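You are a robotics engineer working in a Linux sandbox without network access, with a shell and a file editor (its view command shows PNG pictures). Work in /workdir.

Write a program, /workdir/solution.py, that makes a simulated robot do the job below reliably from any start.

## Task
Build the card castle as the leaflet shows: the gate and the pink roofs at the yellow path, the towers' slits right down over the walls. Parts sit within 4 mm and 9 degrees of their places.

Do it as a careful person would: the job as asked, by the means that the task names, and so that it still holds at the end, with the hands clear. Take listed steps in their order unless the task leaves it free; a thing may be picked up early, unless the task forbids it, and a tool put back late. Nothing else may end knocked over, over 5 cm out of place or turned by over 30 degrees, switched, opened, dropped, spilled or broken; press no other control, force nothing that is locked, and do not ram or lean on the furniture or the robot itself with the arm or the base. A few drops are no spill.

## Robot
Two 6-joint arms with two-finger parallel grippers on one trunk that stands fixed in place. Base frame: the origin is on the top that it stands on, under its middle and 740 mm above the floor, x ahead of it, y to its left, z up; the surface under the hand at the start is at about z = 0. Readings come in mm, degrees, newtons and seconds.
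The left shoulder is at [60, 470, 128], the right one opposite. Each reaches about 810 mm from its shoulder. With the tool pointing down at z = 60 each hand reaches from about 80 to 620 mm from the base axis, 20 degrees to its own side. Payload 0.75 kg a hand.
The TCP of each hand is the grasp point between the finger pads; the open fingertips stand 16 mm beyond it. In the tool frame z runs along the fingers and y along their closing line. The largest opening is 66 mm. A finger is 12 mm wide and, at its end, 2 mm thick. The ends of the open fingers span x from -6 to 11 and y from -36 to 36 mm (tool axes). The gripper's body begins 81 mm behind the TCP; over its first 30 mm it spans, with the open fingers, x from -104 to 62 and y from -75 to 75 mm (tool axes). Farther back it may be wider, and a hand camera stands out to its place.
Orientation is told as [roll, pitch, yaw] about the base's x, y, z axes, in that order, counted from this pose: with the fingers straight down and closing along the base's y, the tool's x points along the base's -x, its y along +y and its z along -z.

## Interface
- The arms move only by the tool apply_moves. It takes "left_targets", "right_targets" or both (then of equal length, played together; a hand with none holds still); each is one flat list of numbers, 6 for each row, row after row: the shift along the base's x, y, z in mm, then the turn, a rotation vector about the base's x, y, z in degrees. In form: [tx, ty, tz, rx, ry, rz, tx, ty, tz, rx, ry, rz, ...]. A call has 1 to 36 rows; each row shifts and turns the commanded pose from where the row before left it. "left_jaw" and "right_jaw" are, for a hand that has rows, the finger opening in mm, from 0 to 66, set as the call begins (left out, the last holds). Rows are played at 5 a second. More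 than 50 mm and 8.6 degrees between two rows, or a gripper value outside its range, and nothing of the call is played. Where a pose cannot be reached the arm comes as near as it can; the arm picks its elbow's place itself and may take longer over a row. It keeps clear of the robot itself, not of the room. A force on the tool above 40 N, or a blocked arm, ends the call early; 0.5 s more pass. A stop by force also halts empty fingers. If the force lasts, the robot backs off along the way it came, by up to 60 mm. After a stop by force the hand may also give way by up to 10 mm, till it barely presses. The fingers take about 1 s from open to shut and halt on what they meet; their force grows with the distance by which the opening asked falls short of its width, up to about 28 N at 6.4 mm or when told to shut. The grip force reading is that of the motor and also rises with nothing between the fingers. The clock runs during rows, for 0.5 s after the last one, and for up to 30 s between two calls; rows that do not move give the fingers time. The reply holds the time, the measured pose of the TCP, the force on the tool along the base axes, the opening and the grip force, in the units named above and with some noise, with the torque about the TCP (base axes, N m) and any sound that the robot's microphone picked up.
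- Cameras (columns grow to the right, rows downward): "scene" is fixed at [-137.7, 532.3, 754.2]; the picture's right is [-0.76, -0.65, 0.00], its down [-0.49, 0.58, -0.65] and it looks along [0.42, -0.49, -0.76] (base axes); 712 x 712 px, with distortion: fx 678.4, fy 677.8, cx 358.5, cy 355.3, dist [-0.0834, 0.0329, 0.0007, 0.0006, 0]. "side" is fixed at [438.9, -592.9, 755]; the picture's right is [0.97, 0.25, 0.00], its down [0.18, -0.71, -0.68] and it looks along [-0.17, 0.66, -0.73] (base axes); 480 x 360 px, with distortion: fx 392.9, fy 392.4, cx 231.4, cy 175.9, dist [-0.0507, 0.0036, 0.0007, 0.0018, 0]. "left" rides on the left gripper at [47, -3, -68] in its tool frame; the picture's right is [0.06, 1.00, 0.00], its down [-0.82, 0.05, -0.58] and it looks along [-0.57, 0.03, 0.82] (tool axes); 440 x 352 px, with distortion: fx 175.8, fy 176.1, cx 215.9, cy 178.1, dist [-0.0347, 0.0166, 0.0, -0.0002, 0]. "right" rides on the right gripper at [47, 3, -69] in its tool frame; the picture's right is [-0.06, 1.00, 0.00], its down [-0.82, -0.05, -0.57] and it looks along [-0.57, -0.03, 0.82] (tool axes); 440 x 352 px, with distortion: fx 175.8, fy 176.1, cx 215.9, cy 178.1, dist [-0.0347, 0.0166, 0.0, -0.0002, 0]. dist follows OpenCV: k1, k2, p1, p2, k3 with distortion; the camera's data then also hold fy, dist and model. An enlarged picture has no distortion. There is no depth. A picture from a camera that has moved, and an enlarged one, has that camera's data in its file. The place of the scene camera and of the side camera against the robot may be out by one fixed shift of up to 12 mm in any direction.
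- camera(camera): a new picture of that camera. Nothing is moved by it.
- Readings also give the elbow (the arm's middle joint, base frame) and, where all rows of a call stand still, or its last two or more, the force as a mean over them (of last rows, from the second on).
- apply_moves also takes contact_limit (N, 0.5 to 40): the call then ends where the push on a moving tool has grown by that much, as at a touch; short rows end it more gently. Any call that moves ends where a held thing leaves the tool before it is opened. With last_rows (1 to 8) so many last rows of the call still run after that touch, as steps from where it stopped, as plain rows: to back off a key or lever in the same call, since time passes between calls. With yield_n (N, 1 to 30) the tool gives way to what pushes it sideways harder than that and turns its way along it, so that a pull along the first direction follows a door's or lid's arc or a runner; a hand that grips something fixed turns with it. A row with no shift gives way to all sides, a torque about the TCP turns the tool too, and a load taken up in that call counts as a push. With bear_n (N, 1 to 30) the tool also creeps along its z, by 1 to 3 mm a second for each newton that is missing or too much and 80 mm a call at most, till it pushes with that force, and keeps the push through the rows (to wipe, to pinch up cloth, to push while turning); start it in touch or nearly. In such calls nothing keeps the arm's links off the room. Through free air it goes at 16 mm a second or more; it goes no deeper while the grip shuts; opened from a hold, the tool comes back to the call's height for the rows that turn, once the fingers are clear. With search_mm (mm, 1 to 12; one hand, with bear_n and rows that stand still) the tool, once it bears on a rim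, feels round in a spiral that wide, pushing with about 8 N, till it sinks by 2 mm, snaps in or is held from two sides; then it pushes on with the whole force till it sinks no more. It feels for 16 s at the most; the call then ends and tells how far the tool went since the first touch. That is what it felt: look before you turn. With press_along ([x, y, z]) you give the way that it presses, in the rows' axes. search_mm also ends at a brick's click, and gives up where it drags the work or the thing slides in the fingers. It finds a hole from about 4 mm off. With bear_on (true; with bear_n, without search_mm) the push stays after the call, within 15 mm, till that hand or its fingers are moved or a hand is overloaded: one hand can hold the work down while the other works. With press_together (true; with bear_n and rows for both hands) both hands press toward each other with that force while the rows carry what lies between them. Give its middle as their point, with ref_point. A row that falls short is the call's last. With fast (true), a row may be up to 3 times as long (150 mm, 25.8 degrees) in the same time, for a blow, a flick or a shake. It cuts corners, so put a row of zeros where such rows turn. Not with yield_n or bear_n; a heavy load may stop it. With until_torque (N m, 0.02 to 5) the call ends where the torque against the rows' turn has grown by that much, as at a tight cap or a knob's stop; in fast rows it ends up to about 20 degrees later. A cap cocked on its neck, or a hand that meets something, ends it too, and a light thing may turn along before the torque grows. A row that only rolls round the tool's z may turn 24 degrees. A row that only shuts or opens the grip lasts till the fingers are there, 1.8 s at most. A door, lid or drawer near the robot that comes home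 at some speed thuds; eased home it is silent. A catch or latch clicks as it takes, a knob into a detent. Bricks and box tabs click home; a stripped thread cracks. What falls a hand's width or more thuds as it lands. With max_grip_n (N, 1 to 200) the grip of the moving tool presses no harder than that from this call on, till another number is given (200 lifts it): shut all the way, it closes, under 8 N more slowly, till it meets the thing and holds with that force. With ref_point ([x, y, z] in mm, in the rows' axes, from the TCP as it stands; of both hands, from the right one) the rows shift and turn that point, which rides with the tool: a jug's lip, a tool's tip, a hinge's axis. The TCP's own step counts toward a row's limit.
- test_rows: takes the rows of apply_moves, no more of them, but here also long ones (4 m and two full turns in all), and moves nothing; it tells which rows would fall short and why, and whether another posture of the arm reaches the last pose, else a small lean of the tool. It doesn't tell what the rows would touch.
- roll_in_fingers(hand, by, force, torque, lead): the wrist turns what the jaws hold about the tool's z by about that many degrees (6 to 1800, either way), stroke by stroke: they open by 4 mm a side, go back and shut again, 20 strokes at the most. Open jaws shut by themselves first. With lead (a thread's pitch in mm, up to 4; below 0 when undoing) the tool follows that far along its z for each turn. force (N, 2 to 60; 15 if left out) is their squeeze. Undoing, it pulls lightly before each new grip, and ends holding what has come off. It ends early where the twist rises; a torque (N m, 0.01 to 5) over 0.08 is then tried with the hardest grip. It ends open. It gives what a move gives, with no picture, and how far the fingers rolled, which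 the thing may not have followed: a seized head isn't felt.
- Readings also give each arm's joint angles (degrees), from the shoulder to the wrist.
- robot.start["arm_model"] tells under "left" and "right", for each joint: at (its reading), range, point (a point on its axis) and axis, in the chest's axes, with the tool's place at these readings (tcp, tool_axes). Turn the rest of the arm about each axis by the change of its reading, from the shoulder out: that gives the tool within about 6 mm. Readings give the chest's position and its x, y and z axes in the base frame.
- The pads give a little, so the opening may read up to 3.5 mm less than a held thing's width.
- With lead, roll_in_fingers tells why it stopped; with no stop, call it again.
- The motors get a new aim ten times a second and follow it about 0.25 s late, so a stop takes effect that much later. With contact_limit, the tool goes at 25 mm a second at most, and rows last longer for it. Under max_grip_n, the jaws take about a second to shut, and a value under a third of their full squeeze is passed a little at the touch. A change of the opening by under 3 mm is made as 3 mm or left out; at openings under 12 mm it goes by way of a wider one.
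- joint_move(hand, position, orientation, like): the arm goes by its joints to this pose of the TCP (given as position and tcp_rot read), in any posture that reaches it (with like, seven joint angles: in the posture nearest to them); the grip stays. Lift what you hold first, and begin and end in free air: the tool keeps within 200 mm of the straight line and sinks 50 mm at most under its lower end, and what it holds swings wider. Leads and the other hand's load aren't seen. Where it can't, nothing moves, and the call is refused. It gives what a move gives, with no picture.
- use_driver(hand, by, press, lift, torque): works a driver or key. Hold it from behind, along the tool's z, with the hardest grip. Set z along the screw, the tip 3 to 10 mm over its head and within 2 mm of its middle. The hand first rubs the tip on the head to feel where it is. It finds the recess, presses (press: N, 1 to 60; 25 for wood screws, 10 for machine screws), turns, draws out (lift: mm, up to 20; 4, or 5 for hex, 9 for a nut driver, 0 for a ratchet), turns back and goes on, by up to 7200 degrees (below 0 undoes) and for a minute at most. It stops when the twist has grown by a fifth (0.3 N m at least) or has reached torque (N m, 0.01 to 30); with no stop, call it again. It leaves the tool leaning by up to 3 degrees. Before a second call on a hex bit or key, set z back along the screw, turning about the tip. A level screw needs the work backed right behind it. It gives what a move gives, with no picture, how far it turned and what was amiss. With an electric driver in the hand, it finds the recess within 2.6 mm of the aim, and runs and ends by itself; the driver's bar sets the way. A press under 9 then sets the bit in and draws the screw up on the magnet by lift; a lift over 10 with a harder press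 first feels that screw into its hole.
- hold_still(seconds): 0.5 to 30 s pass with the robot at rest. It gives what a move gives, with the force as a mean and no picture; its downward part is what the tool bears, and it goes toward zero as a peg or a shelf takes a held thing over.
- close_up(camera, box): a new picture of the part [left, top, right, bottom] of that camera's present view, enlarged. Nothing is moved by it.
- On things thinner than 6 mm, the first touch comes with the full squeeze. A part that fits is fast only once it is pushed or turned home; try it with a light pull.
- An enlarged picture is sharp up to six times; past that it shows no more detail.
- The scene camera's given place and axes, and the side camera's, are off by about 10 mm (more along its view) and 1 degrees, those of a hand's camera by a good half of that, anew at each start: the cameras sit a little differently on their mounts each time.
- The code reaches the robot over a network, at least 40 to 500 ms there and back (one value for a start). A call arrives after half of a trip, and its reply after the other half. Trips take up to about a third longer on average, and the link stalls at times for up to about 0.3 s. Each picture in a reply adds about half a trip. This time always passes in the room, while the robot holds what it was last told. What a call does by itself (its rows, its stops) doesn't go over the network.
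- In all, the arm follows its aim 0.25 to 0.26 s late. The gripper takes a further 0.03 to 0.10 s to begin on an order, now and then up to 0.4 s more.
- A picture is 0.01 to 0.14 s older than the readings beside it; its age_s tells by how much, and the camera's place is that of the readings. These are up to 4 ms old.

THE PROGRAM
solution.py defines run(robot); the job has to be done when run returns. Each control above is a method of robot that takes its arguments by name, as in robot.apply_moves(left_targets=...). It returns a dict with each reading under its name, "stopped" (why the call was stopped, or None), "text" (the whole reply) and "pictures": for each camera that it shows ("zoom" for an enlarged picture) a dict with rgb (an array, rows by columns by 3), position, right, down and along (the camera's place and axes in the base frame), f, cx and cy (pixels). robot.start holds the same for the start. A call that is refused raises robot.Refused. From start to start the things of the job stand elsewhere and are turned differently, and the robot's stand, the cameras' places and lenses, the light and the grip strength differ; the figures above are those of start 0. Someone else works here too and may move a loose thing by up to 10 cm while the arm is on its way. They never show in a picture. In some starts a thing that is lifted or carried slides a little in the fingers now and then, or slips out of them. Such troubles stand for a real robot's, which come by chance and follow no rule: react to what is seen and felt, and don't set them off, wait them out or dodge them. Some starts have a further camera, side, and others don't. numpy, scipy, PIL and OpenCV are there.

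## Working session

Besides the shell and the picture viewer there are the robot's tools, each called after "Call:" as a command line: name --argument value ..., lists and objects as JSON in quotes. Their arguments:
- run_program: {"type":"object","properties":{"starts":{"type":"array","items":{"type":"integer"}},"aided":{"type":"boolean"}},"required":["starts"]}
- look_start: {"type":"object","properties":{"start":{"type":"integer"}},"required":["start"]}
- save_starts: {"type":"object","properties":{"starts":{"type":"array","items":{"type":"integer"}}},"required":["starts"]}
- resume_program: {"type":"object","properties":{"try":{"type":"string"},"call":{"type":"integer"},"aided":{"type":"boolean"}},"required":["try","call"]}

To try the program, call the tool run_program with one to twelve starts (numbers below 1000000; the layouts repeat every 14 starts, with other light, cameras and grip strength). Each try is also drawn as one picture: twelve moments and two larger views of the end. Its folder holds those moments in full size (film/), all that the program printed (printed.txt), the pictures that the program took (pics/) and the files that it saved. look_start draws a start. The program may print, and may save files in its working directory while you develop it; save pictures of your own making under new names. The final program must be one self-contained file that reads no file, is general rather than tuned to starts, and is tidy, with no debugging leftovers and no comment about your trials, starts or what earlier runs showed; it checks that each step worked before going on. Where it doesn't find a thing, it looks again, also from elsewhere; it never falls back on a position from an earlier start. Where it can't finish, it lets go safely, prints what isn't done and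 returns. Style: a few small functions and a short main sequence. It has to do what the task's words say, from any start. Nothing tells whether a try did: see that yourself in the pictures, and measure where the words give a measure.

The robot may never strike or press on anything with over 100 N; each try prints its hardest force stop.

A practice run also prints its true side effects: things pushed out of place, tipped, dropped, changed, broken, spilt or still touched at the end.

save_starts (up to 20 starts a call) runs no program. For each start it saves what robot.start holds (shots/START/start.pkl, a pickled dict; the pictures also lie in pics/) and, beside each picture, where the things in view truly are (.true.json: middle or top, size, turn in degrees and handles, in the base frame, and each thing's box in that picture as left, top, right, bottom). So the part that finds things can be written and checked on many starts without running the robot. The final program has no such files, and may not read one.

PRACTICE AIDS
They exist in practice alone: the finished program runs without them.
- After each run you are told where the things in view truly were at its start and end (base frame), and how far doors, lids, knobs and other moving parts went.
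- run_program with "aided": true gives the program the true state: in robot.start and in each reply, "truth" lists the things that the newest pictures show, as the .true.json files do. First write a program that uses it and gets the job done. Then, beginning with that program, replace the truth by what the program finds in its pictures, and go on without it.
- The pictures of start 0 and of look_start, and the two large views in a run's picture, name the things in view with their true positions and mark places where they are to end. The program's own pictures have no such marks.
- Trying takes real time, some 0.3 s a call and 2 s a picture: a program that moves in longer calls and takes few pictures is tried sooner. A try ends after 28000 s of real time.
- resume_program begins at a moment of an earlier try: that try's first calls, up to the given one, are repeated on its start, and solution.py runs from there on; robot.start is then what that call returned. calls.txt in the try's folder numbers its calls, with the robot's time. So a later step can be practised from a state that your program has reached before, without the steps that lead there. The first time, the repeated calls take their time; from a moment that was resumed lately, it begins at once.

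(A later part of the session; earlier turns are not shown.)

```bash
cd /workdir; ls; wc -l src/*.py dev/*.py; cat dev/mk.sh; cat src/a_geom.py src/b_vision.py
```

```text
__pycache__
dev
mont.py
pics
runs
shots
show_true.py
solution.py
src
start0
    63 src/a_geom.py
   233 src/b_vision.py
   106 src/c_models.py
   163 src/d_arm.py
    93 src/e_calib.py
   182 src/f_plan.py
   137 src/f_see.py
   204 src/g_act.py
    15 dev/a1.py
     9 dev/a2.py
    18 dev/b1.py
    14 dev/b2.py
    25 dev/b3.py
    14 dev/c1.py
     9 dev/c2.py
     8 dev/c3.py
    27 dev/cal.py
    27 dev/d1.py
    32 dev/d2.py
    17 dev/det.py
    13 dev/e1.py
    30 dev/e2.py
    28 dev/e3.py
    22 dev/e4.py
    23 dev/e5.py
    17 dev/e6.py
    22 dev/env.py
    49 dev/f1.py
     9 dev/fc.py
    24 dev/fr.py
    47 dev/hdr.py
    62 dev/k.py
    11 dev/kin0.py
    28 dev/l1.py
    15 dev/lay.py
    25 dev/p1.py
    27 dev/pf.py
    22 dev/plot.py
    25 dev/rect.py
    20 dev/s1.py
    18 dev/s2.py
    38 dev/shapes0.py
     6 dev/sheet.py
    13 dev/shots.py
    29 dev/st.py
     7 dev/sv.py
    10 dev/v1.py
    30 dev/x1.py
    27 dev/x2.py
    80 dev/x3.py
    48 dev/x4.py
    29 dev/x5.py
  2250 total
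#!/bin/bash
cd /workdir; cat src/*.py dev/hdr.py "$@" > solution.py; python3 -m py_compile solution.py && wc -l solution.py
import contextlib
import itertools

import cv2
import numpy as np
from scipy.ndimage import gaussian_filter, map_coordinates
from scipy.optimize import least_squares
from scipy.spatial import ConvexHull, cKDTree
from scipy.spatial.transform import Rotation

# ---------------------------------------------------------------- geometry (mm, degrees)

X, Y, Z = np.eye(3)


def unit(v):
    return v / np.maximum(np.linalg.norm(v, axis=-1, keepdims=True), 1e-9)


def frame(turn=(0, 0, 0), at=(0, 0, 0)):
    """A 4 x 4 pose from a rotation (matrix or rotation vector) and a place."""
    T = np.eye(4)
    T[:3, :3] = turn if np.ndim(turn) == 2 else cv2.Rodrigues(np.radians(np.asarray(turn, float)))[0]
    T[:3, 3] = at
    return T


def inv(T):
    return np.linalg.inv(T)


def apply(T, points):
    return np.asarray(points, float) @ T[:3, :3].T + T[:3, 3]


def shifted(T, by):
    return frame(at=by) @ T


def gap(A, B):
    """The shift and the rotation vector that take pose A to pose B."""
    turn = Rotation.from_matrix(B[:3, :3] @ A[:3, :3].T).as_rotvec(degrees=True)
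    return np.r_[B[:3, 3] - A[:3, 3], turn]


def nudged(T, step):
    return frame(frame(step[3:])[:3, :3] @ T[:3, :3], T[:3, 3] + step[:3])


def angle(a, b):
    return np.degrees(np.arccos(np.clip(unit(a) @ unit(b), -1, 1)))


def heading(v):
    return np.degrees(np.arctan2(v[1], v[0]))


def wrap(a):
    return (a + 180) % 360 - 180


def grid(*axes):
    return np.stack(np.meshgrid(*axes, indexing="ij"), -1).reshape(-1, len(axes)).astype(float)


# ---------------------------------------------------------------- pictures and colours

# Each paint is a stretch in the plane of log(red / green), log(blue / green), with a spread.
PAINTS = {
    "green": ((-0.25, -0.17), (-0.42, -0.32), 0.08),
    "wood": ((0.13, -0.20), (0.28, -0.48), 0.08),
    "yellow": ((0.14, -0.55), (0.25, -1.00), 0.08),
    "white": ((0.03, -0.01), (0.08, -0.08), 0.045),
    "rim": ((0.01, -0.02), (0.10, -0.06), 0.07),
    "table": ((0.00, 0.03), (-0.02, 0.08), 0.03),
    "lilac": ((0.13, 0.04), (0.13, 0.15), 0.05),
    "purple": ((0.15, 0.38), (0.42, 0.90), 0.10),
    "pink": ((0.50, 0.26), (0.95, 0.48), 0.11),
    "blue": ((-0.38, 0.22), (-0.75, 0.38), 0.11),
    "hole": ((0.05, -0.10), (0.30, -0.50), 0.12),
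    "black": ((0.00, 0.00), (0.03, 0.00), 0.12),
}
NAMES = list(PAINTS)


def likeness(colour, paint):
    """How much like the paint (0 to 1) colours of [log brightness, two tints] are."""
    start, end, spread = PAINTS[paint]
    way = np.subtract(end, start, dtype=np.float32)
    off = colour[..., 1:] - np.float32(start)
    off = off - np.clip(off @ way / (way @ way), 0, 1)[..., None] * way
    light = colour[..., 0]
    glare = np.clip((light - 5.2) / 0.25, 0, 1)  # it washes tints out
    fitting = (4.45 - light if paint in ("hole", "black") else light - 3.6) / 0.4
    fitting = np.clip(fitting, 0, 1) * (1 - glare * (paint == "table"))
    return np.exp(-(off ** 2).sum(-1) / (2 * (spread + 0.04 * glare * (paint != "lilac")) ** 2)) * fitting


class View:
    """A picture, its lens, and the camera's pose."""

    def __init__(self, picture, pose=None, cast=(0, 0)):
        rgb = cv2.GaussianBlur(picture["rgb"].astype(np.float32), (0, 0), 0.6) + 8
        log = np.log(rgb)
        self.colour = np.dstack([np.log(rgb.mean(2)), log[..., 0] - log[..., 1] - cast[0],
                                 log[..., 2] - log[..., 1] - cast[1]]).astype(np.float32)
        self.size = np.array(rgb.shape[1::-1])
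        self.focal = np.array([picture["f"], picture.get("fy", picture["f"])])
        self.centre = np.array([picture["cx"], picture["cy"]])
        self.dist = np.array(picture.get("dist", np.zeros(5)), float)
        axes = np.array([picture["right"], picture["down"], picture["along"]]).T
        self.pose = frame(Rotation.from_matrix(axes).as_matrix(), picture["position"]) if pose is None else pose
        self.hand = []
        self.picture = picture  # dev

    @property
    def eye(self):
        return self.pose[:3, 3]

    def move(self, change):
        self.pose, self.hand = change @ self.pose, [(solids, change @ pose) for solids, pose in self.hand]

    def project(self, points):
        local = (points - self.eye) @ self.pose[:3, :3]
        flat = np.clip(local[..., :2] / np.maximum(local[..., 2:], 1e-3), -2, 2)
        x, y = flat[..., 0], flat[..., 1]
        k1, k2, p1, p2, _ = self.dist
        rr = x * x + y * y
        swell = 1 + rr * (k1 + rr * k2)
        bent = np.stack([x * swell + 2 * p1 * x * y + p2 * (rr + 2 * x * x),
                         y * swell + 2 * p2 * x * y + p1 * (rr + 2 * y * y)], -1)
        return bent * self.focal + self.centre

    def rays(self, pixels):
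        flat = ((pixels - self.centre) / self.focal).reshape(-1, 1, 2)
        flat = cv2.undistortPoints(flat, np.eye(3), self.dist).reshape(-1, 2)
        return unit(np.c_[flat, np.ones(len(flat))] @ self.pose[:3, :3].T)

    def holds(self, pixels, margin=2):
        return ((pixels > margin) & (pixels < self.size - 1 - margin)).all(-1)

    def sample(self, pixels, image=None):
        image = self.colour if image is None else image
        flat = pixels.astype(np.float32).reshape(-1, 2)
        flat = np.r_[flat, np.zeros((-len(flat) % 1024, 2), np.float32)].reshape(-1, 1024, 2)
        got = cv2.remap(image, flat, None, cv2.INTER_LINEAR, borderMode=cv2.BORDER_REPLICATE)
        return got.reshape(-1, *image.shape[2:])[:pixels.size // 2].reshape(pixels.shape[:-1] + image.shape[2:])


# ---------------------------------------------------------------- models made of convex solids

class Solid:
    """The convex hull of some corners in one paint, with points strung along its edges."""

    def __init__(self, paint, corners, traced=True, spacing=3.0):
        corners = np.asarray(corners, float)
        hull = ConvexHull(corners)
        self.paint, self.corners = NAMES.index(paint), corners[hull.vertices]
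        self.planes = np.unique(hull.equations.round(5), axis=0)
        self.middle = self.corners.mean(0)
        self.radius = np.linalg.norm(self.corners - self.middle, axis=1).max()
        edges = []
        for face, others in enumerate(hull.neighbors if traced else []):
            for k, other in enumerate(others):
                normals = hull.equations[[face, other], :3]
                if face < other and normals[0] @ normals[1] < 0.99999:
                    a, b = corners[np.delete(hull.simplices[face], k)]
                    length = np.linalg.norm(b - a)
                    count = int(np.ceil(length / spacing)) if length > 0.6 else 0
                    edges += [[a + (b - a) * (i + 0.5) / count, (b - a) / length, *normals] for i in range(count)]
        self.edges = np.array(edges).reshape(-1, 4, 3)

    def depth(self, eye, rays):
        """How far each ray from the eye runs before it enters the solid."""
        slope = rays @ self.planes[:, :3].T
        cross = -(self.planes[:, :3] @ eye + self.planes[:, 3]) / np.where(slope == 0, 1e-12, slope)
        enter = np.where(slope < 0, cross, 0).max(1)
        return np.where(enter < np.where(slope >= 0, cross, np.inf).min(1), enter, np.inf)


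def outside(planes, points):
    """About how far points lie outside a convex shape; below zero inside it."""
    return (points @ planes[:, :3].T + planes[:, 3]).max(-1)


def cast_rays(scene, eye, rays):
    """The solid that each ray meets first in a scene of (solids, pose): its number and its paint."""
    nearest, number, paint = np.full(len(rays), np.inf), np.full(len(rays), -1), np.full(len(rays), -1)
    count = 0
    for solids, pose in scene:
        local_eye, local_rays = (eye - pose[:3, 3]) @ pose[:3, :3], rays @ pose[:3, :3]
        middles = np.array([solid.middle for solid in solids]) - local_eye
        spare = (middles ** 2).sum(1) - [solid.radius ** 2 for solid in solids]
        passing = (middles @ local_rays.T) ** 2 > spare[:, None]
        for k in np.flatnonzero(passing.any(1)):
            near = np.flatnonzero(passing[k])
            depth = solids[k].depth(local_eye, local_rays[near])
            hit = near[depth < nearest[near]]
            nearest[hit], number[hit], paint[hit] = depth[depth < nearest[near]], count + k, solids[k].paint
        count += len(solids)
    return number, paint


def outline(view, solids, pose, others=()):
    """The model's visible outline points: place, outward direction in the picture, paint inside and outside."""
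    eye, rows, owners = apply(inv(pose), view.eye), [], []
    for number, solid in enumerate(solids):
        facing = np.einsum("ijk,ik->ij", solid.edges[:, 2:], eye - solid.edges[:, 0])
        rows.append(solid.edges[facing[:, 0] * facing[:, 1] < 0])
        owners += [number] * len(rows[-1])
    rows, owners = np.concatenate(rows), np.array(owners, int)
    points = apply(pose, rows[:, 0])
    pixels = view.project(points)
    along = unit(view.project(apply(pose, rows[:, 0] + 0.1 * rows[:, 1])) - pixels)
    out = along[:, ::-1] * [1, -1]
    bulge = view.project(apply(pose, rows[:, 0] + 0.1 * unit(rows[:, 2] + rows[:, 3]))) - pixels
    out *= np.sign((bulge * out).sum(1))[:, None]
    keep = np.flatnonzero(view.holds(pixels, 4))
    keep = keep[np.unique((pixels[keep] // 2.5) @ [1, 1000], return_index=True)[1]]
    if not len(keep):
        return rows[keep, 0], out[keep], owners[keep], owners[keep]
    scene = [(solids, pose), *others, *view.hand]
    rays = view.rays(np.r_[pixels[keep] - 1.2 * out[keep], pixels[keep] + 1.5 * out[keep]])
    number, paint = (a.reshape(2, -1) for a in cast_rays(scene, view.eye, rays))
    seen = (number[0] == owners[keep]) & (paint[0] != paint[1]) & (paint[1] != NAMES.index("black"))
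    return rows[keep[seen], 0], out[keep[seen]], paint[0, seen], paint[1, seen]


def edge_offsets(view, pixels, out, inside, outside, reach):
    """Across each outline point, the best few colour steps: their offsets in pixels and their merits."""
    steps = np.arange(-reach - 3, reach + 3.1, 0.5)
    lines = pixels[:, None] + steps[None, :, None] * out[:, None]
    side = (out[:, ::-1] * [1, -1])[:, None]
    colour = sum(view.sample(lines + k * side) for k in (-1, 0, 1)) / 3
    own, next_to = np.zeros(colour.shape[:2]), np.full(colour.shape[:2], 1.0)
    for paint in set(inside) | set(outside[outside >= 0]):
        own[inside == paint] = likeness(colour[inside == paint], NAMES[paint])
        next_to[outside == paint] = likeness(colour[outside == paint], NAMES[paint])
    linear = np.exp(colour[..., :1] + np.dstack([colour[..., 1], 0 * colour[..., 1], colour[..., 2]])
                    - colour[..., 1:].sum(-1, keepdims=True) / 3)
    rise = np.linalg.norm(linear[:, 7:-5] - linear[:, 5:-7], axis=-1)
    step = np.linalg.norm((colour[:, 9:-3] - colour[:, 3:-9]) * [1, 2.5, 2.5], axis=-1)
    before, after = np.maximum(own[:, :-12], own[:, 2:-10]), np.minimum(own[:, 12:], own[:, 10:-2])
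    beyond = np.maximum(next_to[:, 12:], next_to[:, 10:-2])
    merit = np.clip(step / 0.3 - 0.15, 0, 1) * before * (1 - 0.75 * after) * (0.4 + 0.6 * beyond)
    merit *= view.holds(lines[:, 6:-6], 1)
    low, top, high = rise[:, :-2], rise[:, 1:-1], rise[:, 2:]
    merit = merit[:, 1:-1] * ((top >= low) & (top > high))
    place = steps[7:-7] + 0.25 * np.clip((high - low) / np.maximum(2 * top - low - high, 1e-6), -1, 1)
    best = np.argsort(-merit, axis=1)[:, :3]
    return np.take_along_axis(place, best, 1), np.take_along_axis(merit, best, 1)


class Fit:
    """A fitted pose, the share of its outline that was found, their number and how firmly they fix it."""

    def __init__(self, pose, share=0.0, count=0, firmness=np.zeros((6, 6))):
        self.pose, self.share, self.count, self.firmness = pose, share, count, firmness


def pixel_rates(view, points, out, origin):
    """How far outline points move outward in the picture for each mm and degree that the model moves."""
    moved = view.project(points[:, None] + 0.01 * np.eye(3)) - view.project(points)[:, None]
    shift = np.einsum("ijk,ik->ij", moved, out) / 0.01
    return np.c_[shift, np.radians(np.cross(points - origin, shift))]


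def fit_model(views, solids, guess, doubt, others=(), reaches=(8, 4, 3), start=None):
    """Move a model onto its edges in the pictures; doubt is the guess's spread in mm and degrees."""
    prior = np.diag(1 / np.square(doubt, dtype=float)) if np.ndim(doubt) == 1 else doubt
    pose, result = guess if start is None else start, Fit(guess)
    for reach in reaches:
        marks = []
        for view in views:
            points, out, inside, outside = outline(view, solids, pose, others)
            if len(points):
                pixels = view.project(apply(pose, points))
                offsets, merits = edge_offsets(view, pixels, out, inside, outside, reach)
                marks.append((view, points, out, offsets + (pixels * out).sum(1)[:, None], merits))
        if not marks:
            return Fit(guess)
        merits = np.concatenate([m[4] for m in marks])
        for width in np.geomspace(reach * 0.7, max(0.6, reach * 0.2), 6):
            misses = np.concatenate([found - (view.project(apply(pose, points)) * out).sum(1)[:, None]
                                     for view, points, out, found, _ in marks])
            rates = np.concatenate([pixel_rates(view, apply(pose, points), out, pose[:3, 3])
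                                    for view, points, out, _, _ in marks])
            weights = merits / (1 + (misses / width) ** 2) ** 2
            best = np.arange(len(misses)), weights.argmax(1)
            trust = weights[best] * 0.3 / max(1, width) ** 2
            firmness = rates.T @ (rates * trust[:, None])
            pull = rates.T @ (trust * misses[best]) + prior @ gap(pose, guess)
            pose = nudged(pose, np.linalg.solve(firmness + prior, pull))
        good = (np.abs(misses[best]) < 1.2) & (merits[best] > 0.15)
        result = Fit(pose, good.mean(), good.sum(), firmness)
    return result
```

```bash
cd /workdir; cat src/c_models.py src/d_arm.py
```

```text
# ---------------------------------------------------------------- the shapes of the kit and of the fingers

FLOOR, PITCH = 12.0, 65.0  # the base plate's top; how far slots and discs lie from its middle
RAIL_TOP, WALL_SHOULDER, WALL_TOP = 8.2, 55.0, 64.0
TOWER_RADIUS, TOWER_BORE, TOWER_TOP, SLIT_TOP = 22.0, 20.5, 95.0, 56.3
ROOF_RADIUS, ROOF_PLUG, ROOF_TOP = 26.0, 8.2, 65.0


def rings(*levels, count=32):
    """The corners of circles round z, each given as radius and height."""
    turn = np.linspace(0, 2 * np.pi, count, endpoint=False)
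    return np.concatenate([np.c_[r * np.cos(turn), r * np.sin(turn), np.full(count, z)] for r, z in levels])


def base_model():
    """The base, with its path toward -y."""
    film = [FLOOR, FLOOR + 0.05]
    path = [(side * x, y, z) for side in (-1, 1) for x, y in ((24, -99.6), (18, -70)) for z in film]
    solids = [Solid("green", grid([-99.6, 99.6], [-99.6, 99.6], [0, FLOOR]), spacing=4),
              Solid("white", grid([-60, 60], [-60, 60], film), spacing=4), Solid("yellow", path, traced=False)]
    disc = rings((19.6, 0), (19.6, 3.7), (17.1, 6.2)) + [PITCH, PITCH, FLOOR]
    rail = [(2.3, 0), (7.05, 0), (7.05, RAIL_TOP), (3.6, RAIL_TOP), (2.3, RAIL_TOP - 1.3)]
    rails = [[(x, PITCH + side * y, FLOOR + z) for x in (-34, 34) for y, z in rail] for side in (-1, 1)]
    return solids + [Solid("wood", apply(frame(90 * k * Z), shape)) for k in range(4) for shape in (disc, *rails)]


def wall_model():
    """A wall standing along x."""
    thick, steps = [-1.5, 1.5], [-53, -38.5, -27.5, -16.5, -5.5, 5.5, 16.5, 27.5, 38.5, 53]
    solids = [Solid("lilac", grid([-53, 53], thick, [6.3, WALL_SHOULDER]), spacing=2),
              Solid("lilac", grid([-44.6, 44.6], thick, [0, 6.3]), spacing=2)]
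    for k, span in enumerate(zip(steps, steps[1:])):
        top = WALL_TOP if k % 2 else WALL_SHOULDER
        solids.append(Solid("rim", grid(span, [-1.52, 1.52], [top - 0.05, top + 0.02]), spacing=2))
        if k % 2:
            solids.append(Solid("lilac", grid(span, thick, [WALL_SHOULDER, top]), spacing=2))
    return solids


def tower_model():
    """A standing tower with its slits toward +x and +y and its windows opposite."""
    def patch(paint, turn, corners):
        slope = max(y for y, _ in corners) / 2 / TOWER_RADIUS
        return [Solid(paint, apply(frame(turn * Z), [(TOWER_RADIUS + lift - slope * y, side * y, z) for y, z in corners
                                                     for lift in (0.2, 0.22)]), spacing=2) for side in (-1, 1)]

    solids = [Solid("white", rings((TOWER_RADIUS, 0), (TOWER_RADIUS, TOWER_TOP), count=48), spacing=2)]
    for paint, r, half in (("wood", TOWER_RADIUS, 0.03), ("hole", TOWER_BORE, 0.06)):
        solids += [Solid(paint, rings((r, z - half), (r, z + half), count=48), spacing=2) for z in (0, TOWER_TOP)]
    for turn in (0, 90):
        solids += patch("hole", turn, [(0, 8), (2.1, 8), (2.1, SLIT_TOP), (0, SLIT_TOP)])
        solids += patch("hole", turn, [(0, 0), (4.5, 0), (2.1, 8), (0, 8)])
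    for sill in (28.4, 62.6):
        arch = [(6.8 * np.cos(t), sill + 14.7 + 6.25 * np.sin(t)) for t in np.linspace(0, np.pi / 2, 5)]
        solids += patch("purple", 225, [(0, sill), (6.8, sill)] + arch)
    return solids


def roof_model(paint, r=26.0, z1=ROOF_PLUG, z2=16.2, z3=19.7, top=ROOF_TOP, rt=1.2, plug=19.2):
    return [Solid(paint, rings((r, z1), (r, z3), (rt, top), count=48), spacing=2),
            Solid("yellow", rings((r + 0.1, z2), (r + 0.1, z3), count=48), spacing=2),
            Solid("hole", rings((plug, 0), (plug, z1)), traced=False)]


def finger_model(opening, grown=0.0):
    """Both fingers in the tool frame, as far back as a hand camera sees them."""
    cuts = [(16 + grown, -1.6, 8.5, -0.08, 1.5), (-24, -15.9, 16.3, 3.9, 19.8), (-70, -30, 32, 3, 26)]
    fingers = []
    for side in (-1, 1):
        corners = [[(x, side * (opening / 2 + y), z) for x in (low - grown, high + grown)
                    for y in (inner - grown, outer + grown)] for z, low, high, inner, outer in cuts]
        fingers += [Solid("black", corners[0] + corners[1], spacing=1.2),
                    Solid("black", corners[1] + corners[2], traced=False)]
    return fingers


def skin(solids, spacing=3.0):
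    """Points all over the surface of some solids."""
    points = []
    for solid in solids:
        for triangle in solid.corners[ConvexHull(solid.corners).simplices]:
            sides = np.linalg.norm(triangle - np.roll(triangle, 1, 0), axis=1)
            a, b, c = np.roll(triangle, -sides.argmin(), 0)
            counts = (np.array([sides.max(), sides.min()]) / spacing * 1.5).astype(int) + 2
            far, across = grid(np.linspace(0, 1, counts[0]), np.linspace(0, 1, counts[1])).T[..., None]
            points.append(b + far * (a + across * (c - a) - b))
    points = np.concatenate(points)
    return points[np.unique(np.round(points / spacing) @ [1, 1e3, 1e6], return_index=True)[1]]


def hand_balls(opening):
    """Balls (x, y, z, radius) that cover the hand in the tool frame; those round its body have room to spare."""
    balls = [(x, y, -94, 23) for x in (-6, 14) for y in range(-60, 61, 15)]
    balls += [(35, 0, -86, 14), (53, 0, -82, 21), (-55, 0, -122, 24), (-5, 0, -125, 38), (0, 0, -160, 38),
              (0, 0, -200, 44)] + [(-85, y, z, 28) for y in (-8, 8) for z in (-114, -124)]
    for back in (1, 5, 10, 17, 26, 38, 52, 68, 85):
        radius, half = min(0.75 + 0.19 * back, 12), min(5 + 0.36 * back, 30)
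        balls += [(3.5 + x * (half - radius), side * (opening / 2 + min(0.75 + 0.28 * back, 14)), 16 - back, radius)
                  for x in (-1, 0, 1) for side in (-1, 1)]
    return np.array(balls, float)


BASE = base_model()
LEAFLET = [Solid("white", grid([0, 3], [-210, 210], [0, 265]) @ [X, Y, Z + 0.717 * X], spacing=8)]


# ---------------------------------------------------------------- the arms

UPPER_ARM, BEND, FOREARM, HAND = 305.9, 11.24, 300.0, 199.8
TOOL_DOWN = np.diag([-1.0, 1, -1])
SAG = np.array([0, -0.4, -0.45, 0, 0, 0])  # how far a joint at rest is aimed beyond its reading


def spin(axis, degrees):
    """Rotation matrices about y (1) or z (2)."""
    cos, sin = np.cos(np.radians(degrees)), np.sin(np.radians(degrees))
    a, b = (axis + 1) % 3, (axis + 2) % 3
    R = np.zeros(np.shape(degrees) + (3, 3))
    R[..., axis, axis], R[..., a, a], R[..., b, b], R[..., b, a], R[..., a, b] = 1, cos, cos, sin, -sin
    return R


def shoulder(side):
    return np.array([60.0, 470.0 * side, 128.0])


def tool_pose(side, joints):
    """The tool's pose for joint angles (any number of sets)."""
    q = np.moveaxis(np.asarray(joints, float), -1, 0)
    waist = spin(2, q[0])
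    forearm = waist @ spin(1, q[1] + q[2])
    T = np.tile(np.eye(4), q.shape[1:] + (1, 1))
    T[..., :3, :3] = forearm @ spin(2, q[3]) @ spin(1, q[4]) @ spin(2, q[5])
    T[..., :3, 3] = (shoulder(side) + UPPER_ARM * (waist @ spin(1, q[1] + BEND))[..., 2]
                     + FOREARM * forearm[..., 2] + HAND * T[..., :3, 2])
    return T


def joint_angles(side, T):
    """The joint angles for tool poses (any number); out of reach, the arm is stretched toward them."""
    x, y, z = np.moveaxis(T[..., :3, 3] - HAND * T[..., :3, 2] - shoulder(side), -1, 0)
    reach = np.sqrt(x * x + y * y + z * z)
    waist, slope = np.degrees(np.arctan2(y, x)), np.degrees(np.arctan2(np.hypot(x, y), z))
    upper, lower = (np.degrees(np.arccos(np.clip((a * a + reach ** 2 - b * b) / (2 * a * reach), -1, 1)))
                    for a, b in ((UPPER_ARM, FOREARM), (FOREARM, UPPER_ARM)))
    W = np.swapaxes(spin(2, waist) @ spin(1, slope + lower), -1, -2) @ T[..., :3, :3]
    wrist = np.degrees([np.arctan2(W[..., 1, 2], W[..., 0, 2]), np.arccos(np.clip(W[..., 2, 2], -1, 1)),
                        np.arctan2(W[..., 2, 1], -W[..., 2, 0])])
    return np.stack([waist, slope - upper - BEND, upper + lower + BEND, *wrist], -1)


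def friction(joints):
    """By how many degrees each joint trails its aim; at the shoulder that grows with the reach."""
    reach = UPPER_ARM * np.sin(np.radians(joints[1] + BEND)) + FOREARM * np.sin(np.radians(joints[1] + joints[2]))
    return np.array([0.17, max(0.3, 0.0016 * reach), 0.3, 0.2, 0.22, 0.2])


def pointing(at, turn=0.0, lean=(0, 0, 0)):
    """A tool pose with the fingers down, turned about z and then leant."""
    return frame(frame(lean)[:3, :3] @ spin(2, turn) @ TOOL_DOWN, at)


class Stopped(Exception):
    """A move was cut short."""


class Arm:
    """One arm with its hand camera. Poses are true ones: the readings with the joints' offsets added."""

    def __init__(self, robot, name):
        self.robot, self.name, self.side = robot, name, 1 if name == "left" else -1
        self.offsets, self.cast = np.zeros(6), np.zeros(2)
        self.note(robot.start)
        self.told, self.sag = self.read, SAG
        self.told_mount = self.mount = inv(self.read) @ View(robot.start["pictures"][name]).pose
        with contextlib.suppress(robot.Refused):  # aim the motors at the pose that is read
            self.note(robot.joint_move(hand=name, position=robot.start[name + "_position"],
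                                       orientation=robot.start[name + "_tcp_rot"],
                                       like=robot.start[name + "_joint angles"]))

    def note(self, reply):
        turn = Rotation.from_euler("xyz", reply[self.name + "_tcp_rot"], degrees=True).as_matrix()
        self.read = frame(turn @ TOOL_DOWN, reply[self.name + "_position"])
        self.opening = reply[self.name + "_gripper_width"]
        self.grip = reply[self.name + "_grip_force"]

    @property
    def joints(self):
        return joint_angles(self.side, self.read) + self.offsets

    @property
    def pose(self):
        return tool_pose(self.side, self.joints)

    def leeway(self, poses):
        """By how many degrees the joints stay within their ranges at these poses."""
        q = joint_angles(self.side, poses) - self.offsets
        q[..., 0] *= self.side
        return np.minimum(q - [-76, -90, 28, -150, 15, -173], [64, 68, 160, 150, 124, 173] - q).min(-1)

    def play(self, aims, jaw=None, **options):
        """Play rows that take the motors' aim through these joint angles."""
        rows = []
        for aim in aims:
            start = joint_angles(self.side, self.told)
            way = tool_pose(self.side, np.linspace(start, aim, 9))
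            size = max(row_size(a, b) for a, b in zip(way, way[1:]))
            for T in tool_pose(self.side, np.linspace(start, aim, int(8 * size) + 2)[1:]):
                rows.append(gap(self.told, T))
                self.told = T
        if jaw is not None:
            options[self.name + "_jaw"] = float(jaw)
        for first in range(0, len(rows), 36):
            options[self.name + "_targets"] = np.ravel(rows[first:first + 36]).tolist()
            reply = self.robot.apply_moves(**options)
            self.note(reply)
            if reply["stopped"] or "out of reach" in reply["text"]:
                self.told, self.sag = self.read, SAG
                raise Stopped(reply["stopped"] or "out of reach")
        slack = joint_angles(self.side, self.told) - joint_angles(self.side, self.read)
        self.sag = np.clip(self.sag, slack - friction(self.joints), slack + friction(self.joints))

    def follow(self, path, **options):
        """Move through joint angles, leading each joint by its friction in the way that it goes."""
        path = np.asarray(path)
        steps = np.diff(np.r_[[self.joints], path], axis=0)
        slack = joint_angles(self.side, self.told) + self.offsets - self.joints
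        aims = []
        for joints, step in zip(path, steps):
            eager = np.clip(np.abs(step) / (0.25 * friction(joints)), 0, 1)
            slack = slack + eager * (self.sag + np.sign(step) * friction(joints) - slack)
            aims.append(joints - self.offsets + slack)
        self.play(aims, **options)

    def glide(self, goal, pace=12.0, **options):
        """Move the tool in a straight line, by pace mm a row."""
        start = self.pose
        step = gap(start, goal)
        count = int(max(np.linalg.norm(step[:3]), 4 * np.linalg.norm(step[3:])) / pace) + 1
        poses = np.array([nudged(start, step * (k + 1) / count) for k in range(count)])
        self.follow(joint_angles(self.side, poses), **options)

    def set_jaw(self, opening, rows=5, **options):
        self.play([joint_angles(self.side, self.told)] * rows, jaw=opening, **options)

    def look(self, at=None, span=None):
        """A picture of the hand camera; with a point and a span in mm, an enlarged one of that spot."""
        if at is None:
            picture = self.robot.camera(camera=self.name)["pictures"][self.name]
        else:
            whole = View(self.robot.start["pictures"][self.name], self.pose @ self.mount)
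            half = whole.size / whole.size[1] * whole.focal * span / 2 / np.linalg.norm(at - whole.eye)
            half = np.clip(half, whole.size / 12, whole.size / 2 - 1)
            middle = np.clip(whole.project(at), half, whole.size - 1 - half)
            box = np.r_[middle - half, middle + half].round().astype(int).tolist()
            picture = self.robot.close_up(camera=self.name, box=box)["pictures"]["zoom"]
        view = View(picture, cast=self.cast)
        self.read = view.pose @ inv(self.told_mount)
        view.arm, view.joints = self, joint_angles(self.side, self.read)
        view.pose, view.hand = self.pose @ self.mount, [(finger_model(self.opening, 0.8), self.pose)]
        return view


def row_size(A, B):
    """The step between two poses as a share of what one row may do."""
    step = gap(A, B)
    return max(np.linalg.norm(step[:3]) / 42, np.linalg.norm(step[3:]) / 7.5)
```

```bash
cd /workdir; cat src/e_calib.py src/f_plan.py
```

```text
# ---------------------------------------------------------------- finding out where cameras and hands truly are

def calibrate_camera(arm):
    """Find the hand camera's place on the gripper from the outline of the fingertips; whether they were seen."""
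    view, fingers = arm.look(apply(arm.pose, [0, 0, 12]), 110), finger_model(arm.opening)
    view.pose, view.hand = arm.told_mount, []
    view.colour[..., 1:] = 0
    light = view.colour[..., 0].copy()
    points, out = outline(view, fingers, np.eye(4))[:2]
    shifts = grid(np.arange(-18, 19, 1.5), np.arange(-15, 16, 1.5), np.arange(-27, 28, 1.5))
    pixels = view.project(points + shifts[:, None])
    contrast = np.clip(view.sample(pixels + 5 * out, light) - view.sample(pixels - 5 * out, light), -0.6, 0.6)
    fit = max((fit_model([view], fingers, np.eye(4), [5, 5, 5, 0.5, 0.5, 0.5], reaches=(10, 6, 4, 3),
                         start=frame(at=shift)) for shift in shifts[np.argsort(-contrast.sum(1))[:6]]),
              key=lambda fit: fit.count)
    log("fingers", arm.name, gap(np.eye(4), fit.pose), fit.share, fit.count)
    if fit.share > 0.8:
        arm.mount = inv(fit.pose) @ arm.told_mount
    return fit.share > 0.8


def balance_colours(arm, views):
    """Take the cast of light and camera out of the arm's pictures, going by the table's grey."""
    colours = np.concatenate([view.colour[:150:4, ::4].reshape(-1, 3) for view in views])
    tints = colours[colours[:, 0] > 4.3, 1:]
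    usual = np.median(tints, axis=0)
    for radius in (0.15, 0.1, 0.06, 0.04, 0.04, 0.04):
        usual = tints[np.linalg.norm(tints - usual, axis=1) < radius].mean(0)
    arm.cast = np.clip(usual - np.mean(PAINTS["table"][:2], axis=0), -0.16, 0.16)
    for view in views:
        view.colour[..., 1:] -= arm.cast


def find_base(view):
    """The base as one picture shows it, turned by some multiple of 90 degrees; None if it isn't seen."""
    cells = grid(np.arange(-40, 481, 4), np.arange(-320, 321, 4), [FLOOR])
    pixels = view.project(cells)
    green = view.sample(pixels, likeness(view.colour, "green")) * view.holds(pixels)
    green, best = green.reshape(131, 161).astype(np.float32), (0.0, None)
    square = grid(np.arange(-140, 141, 4), np.arange(-140, 141, 4), [0])
    for turn in range(0, 90, 3):
        ring = np.abs(square @ spin(2, turn)).max(1).reshape(71, 71)
        pattern = np.select([ring < 50, ring < 86, ring < 99, ring < 112], [-0.5, 0.3, 1, -0.8]).astype(np.float32)
        _, score, _, (column, row) = cv2.minMaxLoc(cv2.filter2D(green, -1, pattern, borderType=cv2.BORDER_CONSTANT))
        if score > best[0]:
            best = score, frame(turn * Z, cells[row * 161 + column] * [1, 1, 0])
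    if best[0] < 200:
        return None
    fit = fit_model([view], BASE, best[1], [30, 30, 30, 8, 8, 8], reaches=(14, 10, 6, 4, 3))
    return fit if fit.share > 0.5 and fit.count > 120 else None


def calibrate_arms(arms, views):
    """Find the joints' offsets with which all pictures agree on one base, and return the base's pose."""
    seen = [(view, fit) for view in views for fit in [find_base(view)] if fit]
    first = min((fit.pose for _, fit in seen), key=lambda T: sum(np.abs(T - f.pose).sum() for _, f in seen))
    first = frame(heading(first[:, 0]) * Z, first[:3, 3] * [1, 1, 0])
    marks = []
    for view, fit in seen:
        quarters = np.round(wrap(heading(first[:, 0]) - heading(fit.pose[:, 0])) / 90)
        spread = 4 * np.linalg.inv(fit.firmness + 1e-4 * np.eye(6)) + np.diag([0.3, 0.3, 0.3, 0.1, 0.1, 0.1]) ** 2
        marks.append((view, fit.pose @ frame(90 * quarters * Z), np.linalg.cholesky(np.linalg.inv(spread)).T))
    mounts = [arm.mount for arm in arms]
    doubt = np.r_[[3] * 6 + [0.5] * 3 + [0.4] * 3, [3] * 6 + [0.5] * 3 + [0.4] * 3, 99, 99, 0.5, 99]

    def misfit(values):
        base = nudged(first, np.r_[values[24:27], 0, 0, values[27]])
        for arm, mount, own in zip(arms, mounts, values[:24].reshape(2, 12)):
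            arm.offsets, arm.mount = own[:6], frame(own[9:], own[6:9]) @ mount
        misses = [weight @ gap(found, view.pose @ inv(camera_pose(view)) @ base) for view, found, weight in marks]
        return np.r_[np.concatenate(misses), values / doubt], base

    values = least_squares(lambda values: misfit(values)[0], np.zeros(28), loss="soft_l1", max_nfev=25).x
    values = least_squares(lambda values: misfit(values)[0], values, loss="cauchy", f_scale=2, max_nfev=8).x
    misses, base = misfit(values)
    log("calibration", len(views), len(seen), values.round(1), np.abs(misses[:-28]).reshape(-1, 6).max(1).round(1))
    for view in views:
        view.pose = camera_pose(view)
        view.hand = [(view.hand[0][0], view.pose @ inv(view.arm.mount))]
    return path_first(base, views)


def camera_pose(view):
    return tool_pose(view.arm.side, view.joints + view.arm.offsets) @ view.arm.mount


def path_first(base, views):
    """The base's pose with -y toward its yellow path."""
    path = grid([-12, 0, 12], [-92, -85, -78], [FLOOR])
    turned = [base @ frame(90 * k * Z) for k in range(4)]
    return max(turned, key=lambda T: sum(likeness(v.sample(v.project(apply(T, path))), "yellow").sum() for v in views))


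# ---------------------------------------------------------------- parts, grasps and free ways

class Kind:
    """A kind of part: its shape, and how it is held and put in."""

    def __init__(self, name, number, solids, paints, top, width, gape, force, way_in, turns, pinches):
        self.name, self.number, self.solids, self.paints, self.top = name, number, solids, paints, top
        self.cloud, self.coarse = skin(solids), skin(solids, 12)
        self.hull = np.unique(ConvexHull(np.concatenate([s.corners for s in solids])).equations.round(4), axis=0)
        self.width, self.gape, self.force, self.way_in, self.entry = width, gape, force, way_in, way_in[0][0] - 4
        self.alike = np.array([frame(turn * Z) for turn in turns])
        changes = ([frame(at=by * X) for by in (-22, -11, 0, 11, 22)] if name == "wall" else
                   [frame(turn * Z) for turn in range(0, 360, 30 if name == "tower" else 360)])
        self.lookalikes = [flip @ change for flip in (np.eye(4), frame(180 * X, top * Z)) for change in changes]
        self.grasps, self.costs = (np.array(column) for column in zip(*pinches))


def pinches(points, depth, turns):
    """Grasps at points of a part, with their costs: best is a lean that shows the part to the hand camera."""
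    for (point, cost), turn, lean in itertools.product(points, turns, range(-60, 61, 5)):
        R = spin(2, turn) @ spin(1, lean) @ TOOL_DOWN
        yield frame(R, point - R @ [3.5, 0, depth]), cost + ((lean + 22) / 22) ** 2 + 4 * (lean > 5)


SHORT_WAY = [(height, 1) for height in (12, 8, 5, 2, 0)]
LONG_WAY = [*((height, 1) for height in (68, 62, 57, 53, 50, 47)), (42, 0.6), (36, 0.2), (27, 0), (18, 0), (9, 0),
            (5, 0), (2, 0), (0, 0)]
ALL_ROUND = range(0, 360, 10)
WALL = Kind("wall", 4, wall_model(), ("lilac",), WALL_TOP, 33, 39, 6, SHORT_WAY, (0, 180),
            pinches([((0, 0, 59.5), 0), ((22, 0, 59.5), 1.5), ((-22, 0, 59.5), 1.5)], 16, (90, 270)))
TOWER = Kind("tower", 4, tower_model(), ("white", "hole", "purple"), TOWER_TOP, 44, 62, 6, LONG_WAY, (0,),
             pinches([((0, 0, 80), 0)], 12, ALL_ROUND))
BLUE, PINK = (Kind(paint + " roof", 2, roof_model(paint), (paint,), ROOF_TOP, 52, 66, 6, SHORT_WAY, ALL_ROUND,
                   pinches([((0, 0, 15), 0)], 12, ALL_ROUND)) for paint in ("blue", "pink"))


KINDS = BLUE, PINK, WALL, TOWER

# Where the parts belong on the base: four slots, four corners and the corners' tops, each from the path round.
PLACES = [frame(90 * k * Z) @ frame(at=at) for at in ([0, -PITCH, FLOOR], [-PITCH, -PITCH, FLOOR],
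          [-PITCH, -PITCH, FLOOR + TOWER_TOP - ROOF_PLUG]) for k in range(4)]
LEANS = np.array([frame(at=4.5 * Z) @ frame(lean * X, (0, 0, 0)) @ frame(at=-4.5 * Z) for lean in (0, 8.8, -8.8)])


class Part:
    """A piece of the kit, and the place in the castle that it has been built into, if any."""

    def __init__(self, kind, pose, gate=False):
        self.kind, self.pose, self.gate, self.place = kind, pose, gate, None

    @property
    def name(self):
        return "gate" if self.gate else self.kind.name

    @property
    def middle(self):
        return apply(self.pose, self.kind.top / 2 * Z)

    @property
    def tilt(self):
        return angle(self.pose[:3, 2], Z)


class Table:
    """All that is known to stand on the table."""

    BASE_CLOUD, LEAFLET_CLOUD = skin(BASE, 4), skin(LEAFLET, 8)
    ROBOT_CLOUD = skin([Solid("black", rings((56, 0), (56, 70)), traced=False),
                        Solid("black", np.r_[rings((42, 70)), rings((60, 450)) - 90 * X], traced=False)]
                       + [Solid("black", rings((r, 0), (r, z)) + shoulder(side) * [1, 1, 0], traced=False)
                          for side in (-1, 1) for r, z in ((105, 22), (78, 165))], 8)

    def __init__(self):
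        self.base, self.leaflet, self.parts = None, None, []

    def of_kind(self, kind):
        return [part for part in self.parts if part.kind is kind]

    def supports(self, place):
        """The built parts that the part for this place has to fit onto."""
        under = () if place < 4 else (place - 4, (place - 1) % 4) if place < 8 else (place - 4,)
        return [part for part in self.parts if part.place in under]

    def obstacles(self, *ignored):
        clouds = [apply(part.pose, part.kind.cloud) for part in self.parts if part not in ignored]
        clouds += [apply(pose, cloud) for pose, cloud in ((self.base, self.BASE_CLOUD), (np.eye(4), self.ROBOT_CLOUD),
                                                          (self.leaflet, self.LEAFLET_CLOUD)) if pose is not None]
        return cKDTree(np.concatenate(clouds), balanced_tree=False)

    def scenery(self, but=None, base=True):
        return [(part.kind.solids, part.pose) for part in self.parts if part is not but] + [(BASE, self.base)] * base


def clearance(obstacles, poses, balls):
    """For each pose, the least room between the balls and the obstacles or the table top."""
    centres = balls[:, :3] @ np.swapaxes(poses[:, :3, :3], 1, 2) + poses[:, None, :3, 3]
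    near = obstacles.query(centres, eps=0.1, distance_upper_bound=70)[0]
    return (np.minimum(near, centres[..., 2] - 2) - balls[:, 3]).min(1)


def raised(poses, heights):
    """The poses at each of these heights above themselves."""
    return np.array([frame(at=height * Z) @ poses for height in heights])


def strain(arm, poses, rise):
    """A cost for working at these poses and up to rise mm above them; infinite where the arm can't."""
    leeway = arm.leeway(raised(poses, (0, rise))).min(0)
    stretch = np.clip(75 - joint_angles(arm.side, poses)[..., 2], 0, None)
    return np.where(leeway > 0.5, np.clip(3.5 - leeway, 0, None) + (stretch / 30) ** 2, np.inf)


def move_costs(arm, part, goals):
    """For each grasp and goal, how awkward it is to take the part there."""
    kind, picks = part.kind, part.pose @ part.kind.grasps
    costs = kind.costs + strain(arm, picks, 60) + (np.degrees(np.arcsin(picks[:, 2, 1])) / 10) ** 2
    usable = np.isfinite(costs) & (picks[:, 2, 2] < -0.4)
    table = np.full((len(costs), len(goals)), np.inf)
    table[usable] = costs[usable, None] + strain(arm, goals @ kind.grasps[usable, None], kind.entry + 20)
    return table


class Move:
    """A plan for one arm to take a part to a goal with a grasp."""

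    def __init__(self, cost, arm, part, grasp, goal):
        self.cost, self.arm, self.part, self.grasp, self.goal = cost, arm, part, grasp, goal


def plan_move(table, arms, part, goals, extra=0.0, ignored=()):
    """The least awkward way to take the part to one of the goals without touching anything else, or None."""
    obstacles, balls, known = table.obstacles(part, *ignored), hand_balls(part.kind.gape), {}

    def crowding(pose):
        key = (pose.round(2) + 0.0).tobytes()
        if key not in known:
            room = clearance(obstacles, raised(pose, (0, 20, 45, 70)), balls).min()
            known[key] = np.inf if room < 1 else max(0, 8 - room) / 3
        return known[key]

    costs = np.concatenate([move_costs(arm, part, goals) + extra for arm in arms])
    best = Move(np.inf, None, part, None, None)
    for row in np.argsort(costs.min(1)):
        if costs[row].min() >= best.cost - 0.3:
            break
        arm, grasp = arms[row // len(part.kind.grasps)], part.kind.grasps[row % len(part.kind.grasps)]
        with_pick = costs[row] + crowding(part.pose @ grasp)
        for column in np.argsort(with_pick):
            if with_pick[column] >= best.cost - 0.1:
                break
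            cost = with_pick[column] + crowding(goals[column] @ grasp)
            if cost < best.cost:
                best = Move(cost, arm, part, grasp, goals[column])
    return best if best.arm else None


def plan_route(arm, goal, obstacles, balls):
    """Joint angles that lead up, across and down to the goal; the shortest such way with room to spare."""
    hub = joint_angles(arm.side, pointing([270, 250 * arm.side, 290], -90 * arm.side))
    heights = np.arange(0, 221, 20)
    legs = []
    for end in (arm.pose, goal):
        poses = raised(end, heights)
        room, leeway = clearance(obstacles, poses, balls), arm.leeway(poses)
        fine = (room > min(room[0], 4) - 2) & (leeway > min(leeway[0], 0) - 0.2)
        legs.append(joint_angles(arm.side, poses[:np.r_[fine, False].argmin()]))
    best = -np.inf, None
    for via in ([], [hub]):
        for up, down in sorted(itertools.product(*(range(0, len(leg), 2) for leg in legs)), key=sum):
            corners = [legs[0][up], *via, legs[1][down]]
            if via:
                corners[1] = np.r_[hub[:5], (corners[0][5] + corners[2][5]) / 2]
            across = np.concatenate([np.linspace(a, b, int(np.abs(a - b).max() / 3) + 2)
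                                     for a, b in zip(corners, corners[1:])])
            room = clearance(obstacles, tool_pose(arm.side, across), balls).min()
            if room > best[0]:
                best = room, [*legs[0][1:up + 1], *corners, corners[-1], *legs[1][:down][::-1]]
            if room > 18:
                return best[1]
    return best[1] if best[0] > 3 else None
```

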